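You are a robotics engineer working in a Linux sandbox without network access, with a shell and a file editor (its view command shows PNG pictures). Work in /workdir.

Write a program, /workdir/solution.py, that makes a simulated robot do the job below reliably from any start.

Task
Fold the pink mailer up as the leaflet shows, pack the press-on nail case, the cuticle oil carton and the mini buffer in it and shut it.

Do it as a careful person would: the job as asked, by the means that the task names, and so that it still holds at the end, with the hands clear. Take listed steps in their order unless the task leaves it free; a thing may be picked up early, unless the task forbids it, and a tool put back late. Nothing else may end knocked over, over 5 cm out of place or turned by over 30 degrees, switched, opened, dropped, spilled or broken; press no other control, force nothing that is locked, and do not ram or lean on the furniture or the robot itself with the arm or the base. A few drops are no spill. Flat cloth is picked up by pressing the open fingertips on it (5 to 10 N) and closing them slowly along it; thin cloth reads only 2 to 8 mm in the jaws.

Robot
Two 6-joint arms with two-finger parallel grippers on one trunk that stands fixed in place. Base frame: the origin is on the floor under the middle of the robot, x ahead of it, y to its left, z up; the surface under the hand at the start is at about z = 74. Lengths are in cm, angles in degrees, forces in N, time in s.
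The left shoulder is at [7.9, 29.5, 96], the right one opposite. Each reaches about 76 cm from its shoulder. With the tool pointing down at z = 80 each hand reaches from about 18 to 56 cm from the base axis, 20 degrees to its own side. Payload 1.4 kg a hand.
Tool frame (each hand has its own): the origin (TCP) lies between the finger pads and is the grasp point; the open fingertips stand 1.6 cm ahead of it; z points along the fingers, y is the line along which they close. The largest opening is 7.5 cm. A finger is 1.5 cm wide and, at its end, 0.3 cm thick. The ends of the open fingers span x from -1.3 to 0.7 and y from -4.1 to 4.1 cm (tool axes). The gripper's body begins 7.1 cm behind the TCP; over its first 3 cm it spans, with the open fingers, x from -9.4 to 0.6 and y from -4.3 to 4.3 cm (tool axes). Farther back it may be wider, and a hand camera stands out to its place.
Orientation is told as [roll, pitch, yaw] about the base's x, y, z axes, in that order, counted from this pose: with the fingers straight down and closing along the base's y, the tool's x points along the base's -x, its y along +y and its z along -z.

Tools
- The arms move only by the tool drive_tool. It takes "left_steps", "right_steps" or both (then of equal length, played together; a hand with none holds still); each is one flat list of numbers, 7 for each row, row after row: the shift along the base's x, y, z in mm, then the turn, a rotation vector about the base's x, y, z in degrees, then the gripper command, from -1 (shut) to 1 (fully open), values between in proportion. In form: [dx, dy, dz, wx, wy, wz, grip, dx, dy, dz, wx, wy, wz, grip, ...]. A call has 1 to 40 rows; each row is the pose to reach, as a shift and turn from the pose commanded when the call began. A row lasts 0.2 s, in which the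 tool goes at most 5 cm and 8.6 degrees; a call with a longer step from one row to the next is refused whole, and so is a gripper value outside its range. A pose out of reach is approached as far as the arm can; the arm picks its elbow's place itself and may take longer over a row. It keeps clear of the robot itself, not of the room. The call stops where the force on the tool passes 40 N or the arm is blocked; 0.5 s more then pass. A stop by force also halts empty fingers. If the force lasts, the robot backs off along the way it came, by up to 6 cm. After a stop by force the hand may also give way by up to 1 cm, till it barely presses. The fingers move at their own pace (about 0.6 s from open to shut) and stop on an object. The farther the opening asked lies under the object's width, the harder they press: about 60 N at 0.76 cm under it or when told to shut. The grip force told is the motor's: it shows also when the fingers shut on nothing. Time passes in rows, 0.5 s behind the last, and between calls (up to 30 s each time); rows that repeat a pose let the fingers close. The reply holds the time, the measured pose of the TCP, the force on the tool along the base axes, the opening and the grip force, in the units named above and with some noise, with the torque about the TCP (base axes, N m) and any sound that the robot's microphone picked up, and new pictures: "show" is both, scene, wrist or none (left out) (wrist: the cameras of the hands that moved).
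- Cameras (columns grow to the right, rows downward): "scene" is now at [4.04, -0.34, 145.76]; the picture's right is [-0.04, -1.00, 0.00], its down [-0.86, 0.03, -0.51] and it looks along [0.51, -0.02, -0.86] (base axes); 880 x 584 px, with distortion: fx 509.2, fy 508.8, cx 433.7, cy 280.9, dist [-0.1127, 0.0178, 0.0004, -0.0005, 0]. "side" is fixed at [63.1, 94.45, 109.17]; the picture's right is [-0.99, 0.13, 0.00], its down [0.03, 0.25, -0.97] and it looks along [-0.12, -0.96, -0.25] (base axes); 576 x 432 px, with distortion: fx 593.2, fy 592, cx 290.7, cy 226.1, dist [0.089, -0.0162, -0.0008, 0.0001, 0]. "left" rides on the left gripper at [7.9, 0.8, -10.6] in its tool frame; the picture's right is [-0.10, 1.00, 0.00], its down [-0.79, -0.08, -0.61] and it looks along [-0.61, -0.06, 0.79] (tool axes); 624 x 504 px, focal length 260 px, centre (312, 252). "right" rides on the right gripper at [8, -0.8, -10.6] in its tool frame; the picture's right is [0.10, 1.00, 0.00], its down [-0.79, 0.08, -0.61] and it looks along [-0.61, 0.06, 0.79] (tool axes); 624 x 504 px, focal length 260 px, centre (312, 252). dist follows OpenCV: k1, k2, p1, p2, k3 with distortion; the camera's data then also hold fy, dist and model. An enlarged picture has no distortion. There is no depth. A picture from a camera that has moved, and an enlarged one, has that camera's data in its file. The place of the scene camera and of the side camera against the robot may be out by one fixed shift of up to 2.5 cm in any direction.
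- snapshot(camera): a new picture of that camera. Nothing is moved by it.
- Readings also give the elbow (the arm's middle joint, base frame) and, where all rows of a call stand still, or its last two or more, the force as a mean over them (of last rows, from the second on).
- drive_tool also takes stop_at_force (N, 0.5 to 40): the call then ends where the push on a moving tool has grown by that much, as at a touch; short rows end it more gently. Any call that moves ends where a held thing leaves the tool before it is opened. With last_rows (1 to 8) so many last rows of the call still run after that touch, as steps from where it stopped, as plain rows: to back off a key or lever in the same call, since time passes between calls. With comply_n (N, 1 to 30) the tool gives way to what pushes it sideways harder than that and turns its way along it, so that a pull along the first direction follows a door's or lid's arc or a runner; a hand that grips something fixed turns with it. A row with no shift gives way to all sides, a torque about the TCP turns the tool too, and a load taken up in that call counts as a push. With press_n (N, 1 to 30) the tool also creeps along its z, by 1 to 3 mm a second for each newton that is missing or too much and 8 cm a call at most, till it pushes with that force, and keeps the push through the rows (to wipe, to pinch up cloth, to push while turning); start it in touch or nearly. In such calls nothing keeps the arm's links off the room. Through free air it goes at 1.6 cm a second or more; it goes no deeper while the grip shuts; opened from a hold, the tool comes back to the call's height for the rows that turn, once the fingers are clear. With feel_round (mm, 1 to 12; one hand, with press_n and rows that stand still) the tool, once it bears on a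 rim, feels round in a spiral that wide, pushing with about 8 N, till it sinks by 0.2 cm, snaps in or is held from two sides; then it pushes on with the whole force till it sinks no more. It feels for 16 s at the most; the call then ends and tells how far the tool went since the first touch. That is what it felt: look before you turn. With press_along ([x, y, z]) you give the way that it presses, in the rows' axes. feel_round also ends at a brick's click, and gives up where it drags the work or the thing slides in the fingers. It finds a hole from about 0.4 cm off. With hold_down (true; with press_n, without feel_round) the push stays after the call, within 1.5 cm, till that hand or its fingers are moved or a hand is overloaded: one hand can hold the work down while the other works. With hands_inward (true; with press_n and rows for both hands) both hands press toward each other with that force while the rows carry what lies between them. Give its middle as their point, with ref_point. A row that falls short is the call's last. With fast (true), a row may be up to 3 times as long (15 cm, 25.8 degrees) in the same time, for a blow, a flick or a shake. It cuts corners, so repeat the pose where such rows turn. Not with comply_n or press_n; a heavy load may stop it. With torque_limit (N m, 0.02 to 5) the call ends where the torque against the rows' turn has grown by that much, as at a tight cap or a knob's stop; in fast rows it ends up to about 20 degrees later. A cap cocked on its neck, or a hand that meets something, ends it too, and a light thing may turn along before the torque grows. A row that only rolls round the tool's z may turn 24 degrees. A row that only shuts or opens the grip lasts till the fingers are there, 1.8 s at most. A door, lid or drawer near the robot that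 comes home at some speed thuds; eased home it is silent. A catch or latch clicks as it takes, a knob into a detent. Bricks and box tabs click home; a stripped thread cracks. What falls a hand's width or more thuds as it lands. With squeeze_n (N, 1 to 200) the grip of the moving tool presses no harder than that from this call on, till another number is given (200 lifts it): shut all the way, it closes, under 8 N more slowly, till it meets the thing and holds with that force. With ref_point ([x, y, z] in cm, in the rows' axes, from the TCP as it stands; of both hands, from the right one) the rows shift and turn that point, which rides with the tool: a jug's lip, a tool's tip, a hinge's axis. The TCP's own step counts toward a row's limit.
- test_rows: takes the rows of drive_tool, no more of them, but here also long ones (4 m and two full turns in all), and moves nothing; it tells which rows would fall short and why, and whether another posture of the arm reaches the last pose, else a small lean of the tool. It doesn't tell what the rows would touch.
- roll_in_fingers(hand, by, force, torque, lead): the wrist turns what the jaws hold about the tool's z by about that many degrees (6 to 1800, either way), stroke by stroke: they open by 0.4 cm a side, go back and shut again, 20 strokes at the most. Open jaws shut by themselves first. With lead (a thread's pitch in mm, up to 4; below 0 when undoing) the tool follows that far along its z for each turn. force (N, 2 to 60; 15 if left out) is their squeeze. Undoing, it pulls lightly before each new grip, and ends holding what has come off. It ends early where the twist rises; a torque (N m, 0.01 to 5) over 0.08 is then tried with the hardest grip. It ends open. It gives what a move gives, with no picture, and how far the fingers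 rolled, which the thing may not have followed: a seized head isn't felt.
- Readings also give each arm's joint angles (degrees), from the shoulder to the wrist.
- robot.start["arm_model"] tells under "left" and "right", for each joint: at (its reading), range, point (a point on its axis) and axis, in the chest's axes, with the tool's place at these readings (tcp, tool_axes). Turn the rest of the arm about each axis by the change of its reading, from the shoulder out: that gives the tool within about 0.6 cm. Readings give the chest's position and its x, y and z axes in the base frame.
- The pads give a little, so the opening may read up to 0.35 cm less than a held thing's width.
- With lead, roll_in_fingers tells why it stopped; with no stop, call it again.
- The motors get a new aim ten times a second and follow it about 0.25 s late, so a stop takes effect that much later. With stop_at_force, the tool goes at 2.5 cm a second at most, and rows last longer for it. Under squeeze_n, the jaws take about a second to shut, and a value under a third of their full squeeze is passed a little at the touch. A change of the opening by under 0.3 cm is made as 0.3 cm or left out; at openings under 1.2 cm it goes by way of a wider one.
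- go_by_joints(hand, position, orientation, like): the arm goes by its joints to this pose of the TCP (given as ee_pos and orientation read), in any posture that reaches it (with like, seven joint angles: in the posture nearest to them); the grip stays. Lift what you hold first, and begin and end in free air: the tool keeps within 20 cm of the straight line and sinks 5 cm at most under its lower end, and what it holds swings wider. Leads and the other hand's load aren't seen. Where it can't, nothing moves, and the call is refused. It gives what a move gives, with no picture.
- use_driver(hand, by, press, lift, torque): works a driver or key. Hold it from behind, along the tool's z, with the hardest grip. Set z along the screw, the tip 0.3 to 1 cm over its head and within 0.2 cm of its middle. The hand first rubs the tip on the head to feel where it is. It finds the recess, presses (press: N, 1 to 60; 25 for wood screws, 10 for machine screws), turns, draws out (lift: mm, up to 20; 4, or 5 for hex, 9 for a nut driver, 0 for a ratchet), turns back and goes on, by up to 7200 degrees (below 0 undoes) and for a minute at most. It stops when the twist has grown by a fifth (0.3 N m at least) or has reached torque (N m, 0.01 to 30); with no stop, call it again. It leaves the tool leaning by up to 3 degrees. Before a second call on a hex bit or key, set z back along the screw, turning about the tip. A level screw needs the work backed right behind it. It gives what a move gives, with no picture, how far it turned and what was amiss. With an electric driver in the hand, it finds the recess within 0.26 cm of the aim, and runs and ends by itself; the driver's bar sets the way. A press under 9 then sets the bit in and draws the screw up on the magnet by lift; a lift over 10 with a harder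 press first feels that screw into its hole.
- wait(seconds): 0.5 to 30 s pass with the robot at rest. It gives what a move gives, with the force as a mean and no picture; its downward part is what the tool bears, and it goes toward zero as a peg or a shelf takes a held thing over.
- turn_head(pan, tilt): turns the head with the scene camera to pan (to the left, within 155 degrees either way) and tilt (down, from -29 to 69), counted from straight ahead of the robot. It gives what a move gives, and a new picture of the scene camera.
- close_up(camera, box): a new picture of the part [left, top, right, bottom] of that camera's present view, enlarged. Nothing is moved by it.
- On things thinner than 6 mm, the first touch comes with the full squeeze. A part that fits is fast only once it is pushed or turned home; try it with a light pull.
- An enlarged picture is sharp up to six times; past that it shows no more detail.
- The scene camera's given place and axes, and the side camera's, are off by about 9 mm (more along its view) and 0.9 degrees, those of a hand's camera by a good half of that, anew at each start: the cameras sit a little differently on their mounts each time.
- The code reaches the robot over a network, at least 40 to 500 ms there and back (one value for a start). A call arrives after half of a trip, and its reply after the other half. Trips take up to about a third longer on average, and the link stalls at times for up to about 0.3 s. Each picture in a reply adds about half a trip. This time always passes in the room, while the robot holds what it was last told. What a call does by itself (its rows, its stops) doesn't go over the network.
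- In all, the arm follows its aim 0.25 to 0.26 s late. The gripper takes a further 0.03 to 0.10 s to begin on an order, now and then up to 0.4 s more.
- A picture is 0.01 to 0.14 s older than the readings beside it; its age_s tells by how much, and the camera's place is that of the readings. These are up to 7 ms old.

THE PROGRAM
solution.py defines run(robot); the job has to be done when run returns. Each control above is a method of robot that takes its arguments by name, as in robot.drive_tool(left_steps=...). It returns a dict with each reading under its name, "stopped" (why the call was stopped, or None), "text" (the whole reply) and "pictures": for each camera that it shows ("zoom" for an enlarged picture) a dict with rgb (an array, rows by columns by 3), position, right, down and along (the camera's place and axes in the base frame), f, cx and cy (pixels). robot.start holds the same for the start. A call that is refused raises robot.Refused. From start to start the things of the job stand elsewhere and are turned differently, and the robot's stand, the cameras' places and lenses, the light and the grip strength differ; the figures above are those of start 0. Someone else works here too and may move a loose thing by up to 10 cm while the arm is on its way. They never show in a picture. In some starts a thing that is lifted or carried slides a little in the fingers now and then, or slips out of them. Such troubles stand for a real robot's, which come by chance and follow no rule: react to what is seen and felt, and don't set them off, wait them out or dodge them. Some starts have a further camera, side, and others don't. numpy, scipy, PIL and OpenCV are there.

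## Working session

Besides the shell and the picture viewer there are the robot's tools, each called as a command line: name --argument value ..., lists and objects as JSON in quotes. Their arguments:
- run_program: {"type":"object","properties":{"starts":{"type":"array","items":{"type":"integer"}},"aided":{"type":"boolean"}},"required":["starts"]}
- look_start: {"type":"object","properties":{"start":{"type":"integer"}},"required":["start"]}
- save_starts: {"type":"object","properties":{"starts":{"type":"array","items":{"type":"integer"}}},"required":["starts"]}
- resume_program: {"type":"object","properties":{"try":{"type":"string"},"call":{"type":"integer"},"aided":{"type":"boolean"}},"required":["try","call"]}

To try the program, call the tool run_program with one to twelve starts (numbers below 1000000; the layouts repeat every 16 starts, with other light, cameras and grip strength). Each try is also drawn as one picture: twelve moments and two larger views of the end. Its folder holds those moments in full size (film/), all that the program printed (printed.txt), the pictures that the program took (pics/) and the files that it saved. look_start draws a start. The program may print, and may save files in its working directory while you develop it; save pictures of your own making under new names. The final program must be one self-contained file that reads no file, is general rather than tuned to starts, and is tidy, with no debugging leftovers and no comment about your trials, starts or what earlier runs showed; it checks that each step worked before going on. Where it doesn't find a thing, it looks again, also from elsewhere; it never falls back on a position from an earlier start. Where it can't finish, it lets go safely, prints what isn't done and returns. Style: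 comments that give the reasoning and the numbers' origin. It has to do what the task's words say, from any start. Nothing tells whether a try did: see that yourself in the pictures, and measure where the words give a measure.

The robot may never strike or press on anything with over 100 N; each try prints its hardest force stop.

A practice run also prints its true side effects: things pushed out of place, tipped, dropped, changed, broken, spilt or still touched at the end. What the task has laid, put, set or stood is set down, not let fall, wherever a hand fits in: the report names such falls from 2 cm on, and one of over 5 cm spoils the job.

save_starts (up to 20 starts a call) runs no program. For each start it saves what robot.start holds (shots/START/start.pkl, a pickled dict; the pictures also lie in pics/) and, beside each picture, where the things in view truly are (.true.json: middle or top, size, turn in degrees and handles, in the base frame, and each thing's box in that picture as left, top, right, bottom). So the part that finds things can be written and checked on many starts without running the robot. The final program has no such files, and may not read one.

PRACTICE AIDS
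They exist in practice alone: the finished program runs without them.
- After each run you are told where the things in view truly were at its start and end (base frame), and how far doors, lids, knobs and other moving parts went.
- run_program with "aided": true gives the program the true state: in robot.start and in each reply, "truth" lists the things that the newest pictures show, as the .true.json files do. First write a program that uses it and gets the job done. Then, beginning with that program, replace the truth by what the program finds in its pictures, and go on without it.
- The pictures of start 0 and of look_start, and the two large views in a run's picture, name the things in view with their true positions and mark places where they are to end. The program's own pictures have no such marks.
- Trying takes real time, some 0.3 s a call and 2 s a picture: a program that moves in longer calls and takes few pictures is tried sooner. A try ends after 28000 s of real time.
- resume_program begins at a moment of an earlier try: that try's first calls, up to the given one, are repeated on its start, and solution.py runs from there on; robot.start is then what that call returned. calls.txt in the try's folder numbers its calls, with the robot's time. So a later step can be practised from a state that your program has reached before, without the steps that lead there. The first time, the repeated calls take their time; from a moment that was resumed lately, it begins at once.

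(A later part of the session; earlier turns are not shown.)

```bash
cd /workdir/src; cat c_rig.py g_plan.py
```

```text
# ---------------------------------------------------------------- moving

# Friction stops each joint this far short of its aim (read off aim and arrival in free moves, less a sixth).
SLACK = vec(0.28, 1.15, 0.85, 1.1, 1.0, 0.9)
# How far the joints' readings (degrees) and the head's camera (cm) are usually off, and the noise of a pose that a hand's camera gives.
USUAL_ERROR, SIGHTING_NOISE = vec(0.5, 0.6, 0.5, 2.7, 1.3, 2.5, 1.2, 1.2, 0.8), vec(0.3, 0.3, 0.3, 0.8, 0.8, 0.8)
HARDEST = 24  # N; with the friction in the readings this stays under the robot's stop at 40
# A pose to reach (None keeps the last), the force of the fingertips there, and the mailer as it then is.
Step = namedtuple('Step', 'p R jaws push mailer', defaults=(None, None, None, ZERO, None))
# A pose as it is commanded, the hand's state with it, and the number of the step that it leads to.
Row = namedtuple('Row', 'p R jaws state step')


def in_small_steps(steps):
    """The same path with a step about every millimetre."""
    path = [steps[0]]
    for a, b in zip(steps, steps[1:]):
        turn, n = rotvec(b.R @ a.R.T), int(10 * norm(b.p - a.p)) + 1
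        path += [Step(a.p + k * (b.p - a.p), spin(k * turn) @ a.R, a.jaws + k * (b.jaws - a.jaws), a.push + k * (b.push - a.push),
                      a.mailer.toward(b.mailer.angle, k)) for k in np.arange(1, n + 1) / n]
    return path


class Hand:
    """What is known of one hand. Poses are true ones: readings put right by the joints' bias and by what its camera last saw."""

    def __init__(self, name, reading):
        self.name = name
        self.bias, self.shift, self.turn = np.zeros(6), np.zeros(3), np.eye(3)
        self.mounts, self.fixes, self.causes = [], np.zeros((0, 6)), np.zeros((0, 9))
        self.read(reading)
        self.jaws = self.opening
        self.resume()

    def read(self, reading):
        turned = Rotation.from_euler('xyz', reading[self.name + '_orientation'], degrees=True).as_matrix()
        self.raw = vec(reading[self.name + '_ee_pos']), turned @ np.diag([-1.0, 1.0, -1.0])
        self.readings = ik(self.name, *self.raw)[0]
        self.opening = reading[self.name + '_opening']
        self.force = vec(reading[self.name + '_ft_force'])

    def resume(self):
        """After a stop the robot's aim is where the hand is."""
        self.joints, self.heading, self.push = self.readings, np.zeros(6), ZERO

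    def check_aim(self):
        """Rows count from the last command, so an error in what that was would last. In free air it shows."""
        if norm(self.pose[0] - self.aim[0]) > 1:
            self.joints = self.readings

    def pose_at(self, joints):
        p, R = fk(self.name, joints + self.bias)
        return p + self.shift, self.turn @ R

    @property
    def pose(self):
        return self.pose_at(self.readings)

    @property
    def aim(self):
        return self.pose_at(self.joints)

    @property
    def state(self):
        return self.joints, self.heading, self.push

    def errors(self):
        """The joints' bias and the head's offset that best explain all that the camera has shown so far."""
        A, y = self.causes, (self.fixes / SIGHTING_NOISE).ravel()
        return np.split(np.linalg.solve(A.T @ A + np.diag(USUAL_ERROR ** -2), A.T @ y), [6])

    def put_right(self, shift, turn):
        p, R = self.pose[0] + shift, turn @ self.pose[1]
        self.fixes = np.vstack([self.fixes, np.r_[p - self.raw[0], rotvec(R @ self.raw[1].T)]])
        self.causes = np.vstack([self.causes, np.c_[slopes(self.name, self.readings), np.eye(6, 3)] / SIGHTING_NOISE[:, None]])
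        self.bias = self.errors()[0]
        expected, Q = fk(self.name, self.readings + self.bias)
        self.shift, self.turn = p - expected, R @ Q.T

    def forget_posture(self):
        """What the bias does not explain holds only near the posture in which it was seen."""
        self.shift, self.turn = self.errors()[1], np.eye(3)

    def command(self, p, R, push):
        q = ik(self.name, p - self.shift, self.turn.T @ R)[0] - self.bias
        self.heading = np.clip(self.heading + (q - self.joints) / 0.15, -1, 1)
        self.joints, self.push = q, push
        return self.commanded()

    def commanded(self):
        """Each joint is led by its slack and by what it yields to the push, so that the hand keeps its pose."""
        q = self.joints + SLACK * self.heading + give(self.name, self.joints, self.push)
        # Where a wrist joint would pass its limit, the whole hand is shifted instead.
        (p, R), (_, Q) = fk(self.name, q), fk(self.name, np.r_[q[:3], np.clip(q[3:], RANGES[3:, 0] + 2, RANGES[3:, 1] - 2)])
        return p + TIP * (R - Q)[:, 2], Q


class Rig:
    """The robot's calls, and the newest readings."""

    def __init__(self, robot):
        self.robot = robot
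        self.hands = {name: Hand(name, robot.start) for name in HANDS}
        self.clicks = 0

    def call(self, name, **args):
        try:
            reply = getattr(self.robot, name)(**args)
        except self.robot.Refused as refusal:
            for hand in self.hands.values():
                hand.resume()
            raise Failed(f'the robot refused a call: {refusal}') from refusal
        for hand in self.hands.values():
            if hand.name + '_ee_pos' in reply:
                hand.read(reply)
        self.clicks += sum(line.count('click') for line in reply['text'].splitlines() if 'heard' in line)
        return reply

    def picture(self, camera):
        return self.call('snapshot', camera=camera)['pictures'][camera]

    def rows(self, hand, steps, stride):
        """Rows through steps, by stride cm a row at most; 3.5 N of push count as a centimetre."""
        rows = [Row(*hand.commanded(), hand.jaws, hand.state, 0)]
        for number, step in enumerate(steps):
            (p, R), push = hand.aim, hand.push
            shift, turn = (ZERO if step.p is None else step.p - p), (ZERO if step.R is None else rotvec(step.R @ R.T))
            hand.jaws = hand.jaws if step.jaws is None else step.jaws
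            n = int(max(norm(shift + (step.push - push) / 3.5) / stride, norm(turn) / 7) - 1e-3) + 1
            for k in np.arange(1, n + 1) / n:
                (a, Ra), (b, Rb) = rows[-1][:2], hand.command(p + shift * k, spin(turn * k) @ R, push + (step.push - push) * k)
                w = rotvec(Rb @ Ra.T)
                parts = int(max(norm(b - a) / 4.9, norm(w) / 8.5)) + 1
                rows += [Row(a + (b - a) * j, spin(w * j) @ Ra, hand.jaws, hand.state, number) for j in np.arange(1, parts + 1) / parts]
        return rows

    def move(self, name, steps, stride=2.5, rest=0, **options):
        hand = self.hands[name]
        rows = self.rows(hand, steps, stride)
        rows += rows[-1:] * rest
        for first in range(0, len(rows) - 1, 40):
            reply = self.drive(name, rows[first:first + 41], **options)
            short = re.search(r'out of reach.*?\(row (\d+): (.*?);', reply['text'])
            if reply['stopped']:
                hand.resume()
                # Card that open jaws lean on counts as held, and the robot stops when it gives way. That is no harm.
                left = re.search(r'row (\d+).*held thing left', reply['stopped'])
                if left and hand.jaws > 0:
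                    return self.move(name, steps[rows[first + int(left[1])].step:], stride, rest, **options)
                raise Failed(f"the {name} hand stopped: {reply['stopped']}")
            if short:
                p, R, _, (hand.joints, hand.heading, hand.push), _ = rows[first + int(short[1]) - 1]
                if 'meet' in short[2]:
                    # Right at the robot's guard the next move might be refused too.
                    away = vec(2, 0, 0) if 'body' in short[2] else vec(0, -2 * MIRROR[name], 0)
                    self.drive(name, [(p, R), (p + away, R, hand.jaws)])
                    hand.joints = hand.joints + ik(name, p + away, R)[0] - ik(name, p, R)[0]
                raise OutOfReach(f'the {name} hand fell short: {short[2]}')

    def drive(self, name, rows, **options):
        """One call, from the pose in the first row through the poses and openings in the others."""
        p0, R0 = rows[0][:2]
        numbers = [float(v) for p, R, jaws, *_ in rows[1:] for v in (*(10 * (p - p0)), *rotvec(R @ R0.T), np.clip(2 * jaws / WIDE - 1, -1, 1))]
        return self.call('drive_tool', **{name + '_steps': numbers}, **options)

    def go(self, name, p=None, R=None, jaws=None, push=ZERO, **options):
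        self.move(name, [Step(p, R, jaws, push)], **options)

    def follow(self, name, steps, pace=1.3, most=4.5, finger=ZERO):
        """Work along a path against a load that is only roughly known. Gives the mailer as far as it was bent.

        The aim gains a pace with each call, but in the direction that the path has where the lagging hand truly is.
        If only one finger works, its side is given, so that the jaws may open or close on the way.
        """
        hand, path = self.hands[name], in_small_steps(steps)
        P = vec([step.p + fingertip(step.R, step.jaws, finger) for step in path])
        along = np.r_[0, np.cumsum(norm(np.diff(P, axis=0)))]
        tangents, i, lag, force, aside = unit(np.gradient(P, axis=0)), 0, 0.0, 0.0, np.zeros(3)
        while along[-1] - along[i] > 0.25 and lag < most and norm(hand.push) < HARDEST - 0.1:
            k = min(np.searchsorted(along, along[i] + pace), len(P) - 1)
            soft, ahead = compliance(name, ik(name, path[k].p, path[k].R)[0]), tangents[k]
            # The arm is far stiffer in some directions, so the push that would undo a lag is kept within 30 degrees of the path.
            way = np.linalg.solve(soft, ahead)
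            way = ahead + at_most(way / (way @ ahead) - ahead, 0.58)
            push = at_most(path[k].push + force * way + at_most(np.linalg.solve(soft, aside), 8), HARDEST)
            try:
                self.move(name, [path[k]._replace(push=push)], stride=0.7)
            except OutOfReach:
                lag = most
            tip = hand.pose[0] + fingertip(hand.pose[1], hand.opening, finger)
            i += np.argmin(norm(P[i:k + 25] - tip))
            behind = max(along[k] - along[i], 0.3) if k == len(P) - 1 else along[k] - along[i]
            lag, force, aside = lag + behind, force + behind / (ahead @ soft @ way), aside + 0.6 * (P[i] - tip)
            aside = at_most(aside - tangents[i] * (aside @ tangents[i]), 2.5)
        return path[i].mailer

    def settle(self, name, step, within=0.2, tries=2):
        """Add what the hand still lacks of a pose to its aim. More than friction explains is a touch, and is left."""
        hand = self.hands[name]
        for _ in range(tries):
            p, R = hand.pose
            error = rotvec(step.R @ R.T)
            if norm(step.p - p) > 1.3 or (norm(step.p - p) < within and norm(error) < 2.5):
                break
            self.go(name, hand.aim[0] + 0.9 * (step.p - p), spin(0.7 * error) @ hand.aim[1], push=hand.push)


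# ---------------------------------------------------------------- planning

ROOMY = 2.5                                      # more clearance than this is no better
CHEST = vec(-50, -50, 78.5), vec(17.1, 50, 86.4)  # the plate under the arms, and the centimetre round it that the robot guards
TRUNK = vec(-50, -7, 0), vec(8.5, 7, 80)          # the column under it
PARKED = {name: fk(name, vec(-25, 0, 75, 68, 90, 0)) for name in HANDS}  # high at the sides, out of the head's view
# A hand is steered by its fingertips, so a gap counts for more there than at the wrist. They may touch what they work on.
WORTH = np.r_[np.interp(BALLS[:, 2], (-8, 1.6), (1, 3)), np.ones(9)]
BULK = np.flatnonzero(np.r_[(BALLS[:, 3] > 1) | (BALLS[:, 2] > 1), np.ones(9)])  # the balls that can meet the other arm
AT_WORK = np.r_[np.where(BALLS[:, 2] > -3, 9, 0), np.zeros(9)]
PINCHING = np.where(np.arange(len(WORTH)) < FINGER_BALLS, 9, 0)


def ball_gaps(X, r, Y, s):
    """The least gap between each set of balls X[i] and the balls Y."""
    squares = dot(X, X)[..., None] + dot(Y, Y) - 2 * X @ Y.T
    return (np.sqrt(np.maximum(squares, 0)) - s - r[:, None]).min((-1, -2))


def worry(room):
    """The cost of a clearance. Added up, these costs keep one narrow place from excusing another."""
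    return 3 * np.exp(-np.clip(room, -9, 9) / 1.5)


def brace(steps):
    """A hand that presses the mailer down also pushes against half of the other's level push, or it would be dragged along."""
    return -0.5 * np.reshape([step.push + 0 * step.p for step in steps[2:]], (-1, 3)).mean(0) * (1, 1, 0)


class Space:
    """Where an arm may be: inside its limits, and clear of robot, table, mailer and whatever else stands there."""

    def __init__(self):
        self.table, self.things, self.loads, self.cramped = None, {}, {}, []
        self.bias = {name: np.zeros(6) for name in HANDS}

    def commanded(self, hand, P, R, push):
        """The joint angles that the robot is asked for. It is these that it keeps in range and clear of itself."""
        q = ik(hand, P, R)[0] - self.bias[hand]
        return q + give(hand, q, push + 0 * P)

    def bulk(self, hand, P, R, jaws, push):
        X, r, _ = body(hand, *fk(hand, self.commanded(hand, P, R, push)), jaws)
        return np.float32(X[:, BULK]), np.float32(r[BULK])

    def reach(self, hand, P, R, push=ZERO):
        """The room to the joints' limits, 5 degrees to the centimetre."""
        room = (ik(hand, P, R, self.bias[hand])[1] - 3) / 5
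        if push.any():
            q = self.commanded(hand, P, R, 1.2 * push)
            room = np.minimum(room, np.minimum(q - RANGES[:, 0], RANGES[:, 1] - q).min(-1) / 5 + 1.5)
        return room

    def gap(self, X, mailer, way=None):
        """How far points are from the table, the mailer and the low things. Panels that lie flat are part of the table."""
        gaps = {name: mailer.gap(name, X) for name in PANELS if mailer.outline(name)[:, 2].max() > TABLE + 0.7}
        gaps.update({name: thing.gap(X) for name, thing in self.things.items()}, table=X[..., 2] - TABLE)
        return np.min([gap + (way.allowance(name) if way else 0) for name, gap in gaps.items()], 0)

    def room(self, hand, P, R, jaws, mailer, way=None, other=None):
        """The clearance of poses in cm."""
        X, r, _ = body(hand, P, R, jaws)
        near, far = self.gap(X, mailer, way), np.minimum(box_gap(X, *CHEST), self.table.gap(X))
        room = np.minimum(np.minimum((near - r) * WORTH, far - r).min(-1), self.reach(hand, P, R))
        if hand in self.loads:
            room = np.minimum(room, 1.5 * self.gap(P[:, None] + self.loads[hand] @ np.swapaxes(R, -1, -2), mailer).min(-1))
        return room if other is None else np.minimum(room, ball_gaps(X, r, *other) - 1)

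    def rate(self, hand, steps, way, other=None):
        """The least clearance along the steps for each of the choices that they hold."""
        room = np.minimum(np.min([self.reach(hand, step.p, step.R, step.push) for step in steps], 0), ROOMY)
        for step in steps:
            i = np.flatnonzero(room > -0.5)
            room[i] = np.minimum(room[i], self.room(hand, step.p[i], step.R[i], step.jaws, step.mailer, way, other))
            if step.push.any():
                X, r = self.bulk(hand, step.p[i], step.R[i], step.jaws, (1.2 * step.push + 0 * step.p)[i])
                room[i] = np.minimum(room[i], (box_gap(X, *CHEST) - r).min(-1) - 0.3)
        return room

    def route(self, hand, start, goal, jaws, mailer, other):
        """Poses that lead from one pose to another through free air, and their least clearance."""
        def lifted(pose, rise, back):
            p, R = pose
            return [(p + rise * k * (UP * (1 - back) - R[:, 2] * back), R) for k in (.25, .5, .75, 1)]
        lifts = [(0, 0), (4, 0), (4, 1), (9, 0), (9, 1)]
        vias = list(product((0, 6, 13, 22), (0, 0.35, 0.75), (0, 22)))
        parked, best = ik(hand, *PARKED[hand])[0], None
        for first, last, (rise, inward, swing) in sorted(product(lifts, lifts, vias), key=lambda c: c[0][0] + c[1][0] + c[2] @ vec(1, 25, 0.5)):
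            up, down = lifted(start, *first), lifted(goal, *last)[::-1]
            a, b = ik(hand, *up[-1])[0], ik(hand, *down[0])[0]
            p, R = fk(hand, (a + b) / 2 * (1 - inward) + parked * inward + swing * np.eye(6)[0])
            via, k = ik(hand, p + rise * UP, R)[0], np.linspace(0, 1, 2 + int(np.abs(b - a).max() / 7 + rise / 2 + 10 * inward))[:, None]
            poses = up + list(zip(*fk(hand, a + (b - a) * k + 4 * k * (1 - k) * (via - (a + b) / 2)))) + down + [goal]
            P, R = map(np.array, zip(*poses))
            room = self.room(hand, P, R, jaws, mailer, None, other)
            # The ends are as close to things as the work needs; from there the clearance has to grow.
            wanted = np.min([np.full(len(P), 2.0)] + [room[i] + 0.3 * norm(P - P[i]) for i in (0, -1)], 0)
            lack = (wanted - room).max() + max(0.0, min(room[0], 0) - room.min())
            if best is None or lack < best[0] - 0.1:
                best = lack, poses, room.min() - min(room[0], 0)
            if best[0] < 0.25:
                break
        return best[1:]


def turns(out, leans, tilts, twists):
    """Tool axes in the mailer's frame, and a cost: leaning toward out and along the crease, closing along out."""
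    out = vec(*out, 0)
    lean, tilt, twist = vec(list(product(leans, tilts, twists))).T
    along = np.cross(UP, out)
    R = spin(np.outer(lean, along)) @ spin(np.outer(tilt, out)) @ spin(np.outer(twist, UP)) @ axes(-UP, along)
    return R, np.abs(lean - leans[0]) / 80 + np.abs(tilt) / 80 + np.abs(wrap(twist, 180)) / 200


def leaning(leans, headings=8, rolls=12):
    """Tool axes that lean by these angles in every direction and are rolled every way, and their leans."""
    lean, heading, roll = vec([c for c in product(leans, np.arange(headings) * 360 / headings, np.arange(rolls) * 360 / rolls)
                               if c[0] or not c[1]]).T
    return spin(arm_plane(heading)[0] * lean[:, None]) @ spin(np.outer(roll, UP)) @ axes(-UP, vec(1, 0, 0)), lean


class Way:
    """A piece of work and the ways to do it. steps(mailer, turn, spot) gives its poses, for one choice or for many.

    held_for is the number of steps that need the other hand's hold, and after is a way that the same hand takes first.
    """

    def __init__(self, steps, turned, spots, touching=(), pinched=None, cost=0.0, held_for=None, after=None):
        self.steps, self.touching, self.pinched, self.held_for, self.after = steps, touching, pinched, held_for, after
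        self.turn, self.cost = np.repeat(turned[0], len(spots), 0), np.add.outer(turned[1], cost + np.zeros(len(spots))).ravel()
        self.spot = np.tile(vec(spots), (len(turned[0]), 1))

    def allowance(self, name):
        return PINCHING if name == self.pinched else AT_WORK * (name in self.touching)


class Plan:
    """One way, the hand that takes it, and the other hand's hold."""

    def __init__(self, way, i, hand, hold, room, score):
        self.way, self.i, self.hand, self.hold, self.room, self.score = way, i, hand, hold, room, score

    def steps(self, mailer):
        return list(self.way.steps(mailer, self.way.turn[self.i], self.way.spot[self.i]))


def alone(space, mailer, way, hand, other=None, like=None):
    """The best way for one hand beside the balls of the other arm, with the tool turned much like a given one."""
    steps = list(way.steps(mailer, way.turn, way.spot))
    room = space.rate(hand, steps, way, other)
    score = -worry(room) - way.cost - (0 if like is None else norm(rotvec(steps[0].R @ like.T)) / 60)
    i = np.argmax(np.where(room > 0, score, room - 99))
    return Plan(way, i, hand, None, room[i], score[i])


def hold_options(space, mailer, holds, hand, states, held):
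    """The holds that have room in all these states of the mailer, cheapest first: cost, room, way, number, pose, jaws and push."""
    options = []
    for hold in holds:
        if hold.after and alone(space, mailer, hold.after, hand).room < 0.5:
            continue
        first, second, *_, last = hold.steps(mailer, hold.turn, hold.spot)
        room = space.rate(hand, [first, second] + [last._replace(mailer=state) for state in states], hold)
        cost = hold.cost + worry(room) - 0.8 * (np.arange(len(room)) == held.i if held and held.way is hold and held.hand == hand else 0)
        options += [(cost[j], room[j], hold, j, last.p[j], last.R[j], last.jaws, last.push) for j in np.flatnonzero(room > -0.5)]
    return sorted(options, key=lambda option: option[0])[:400]


def choose(space, mailer, ways, holds, held=None):
    """The best pair of a way to work and a hold for the other hand. held is a hold that a hand has already."""
    best = None

    def beats(cost):
        return -cost > (best.score + 0.03 if best else -99)
    for way, hand in product(ways, HANDS):
        steps = list(way.steps(mailer, way.turn, way.spot))
        room = space.rate(hand, steps, way)
        cost, steps = way.cost + worry(room), steps[:way.held_for]
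        order = [i for i in np.argsort(cost) if room[i] > -0.5 and beats(cost[i])]
        # The cheapest choices are much alike, and may all be in the holder's way.
        order = order[:15] + order[15:215:1 + len(order[15:215]) // 45]
        if order and not holds:
            best = Plan(way, order[0], hand, None, room[order[0]], -cost[order[0]])
        options = order and hold_options(space, mailer, holds, OTHER[hand], [steps[k].mailer for k in (0, len(steps) // 2, -1)], held)
        if not options:
            continue
        costs, rooms, kinds, numbers, P, R, jaws, pushes = map(np.array, zip(*options))
        # The arms have to stay apart both as they are and as they are commanded.
        holder = [space.bulk(OTHER[hand], P, R, jaws, led * (pushes + brace(steps) * (pushes[:, 2:] < -15))) for led in (0, 1)]
        for i in order:
            j = np.flatnonzero(beats(costs + cost[i] + worry(4)))
            if len(j):
                *poses, push = map(np.array, zip(*[(step.p[i], step.R[i], step.jaws, (step.push + 0 * step.p)[i]) for step in steps]))
                gaps = np.min([ball_gaps(Y[j], r, space.bulk(hand, *poses, led * push)[0].reshape(-1, 3), np.tile(r, len(steps))) - 1.2 - 0.8 * led
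                               for led, (Y, r) in enumerate(holder)], 0)
                total = cost[i] + costs[j] + worry(np.minimum(gaps - 1, 4))
                k = np.argmin(total)
                if beats(total[k]):
                    hold = Plan(kinds[j[k]], numbers[j[k]], OTHER[hand], None, rooms[j[k]], 0)
                    best = Plan(way, i, hand, hold, min(room[i], hold.room, gaps[k]), -total[k])
    return best
```

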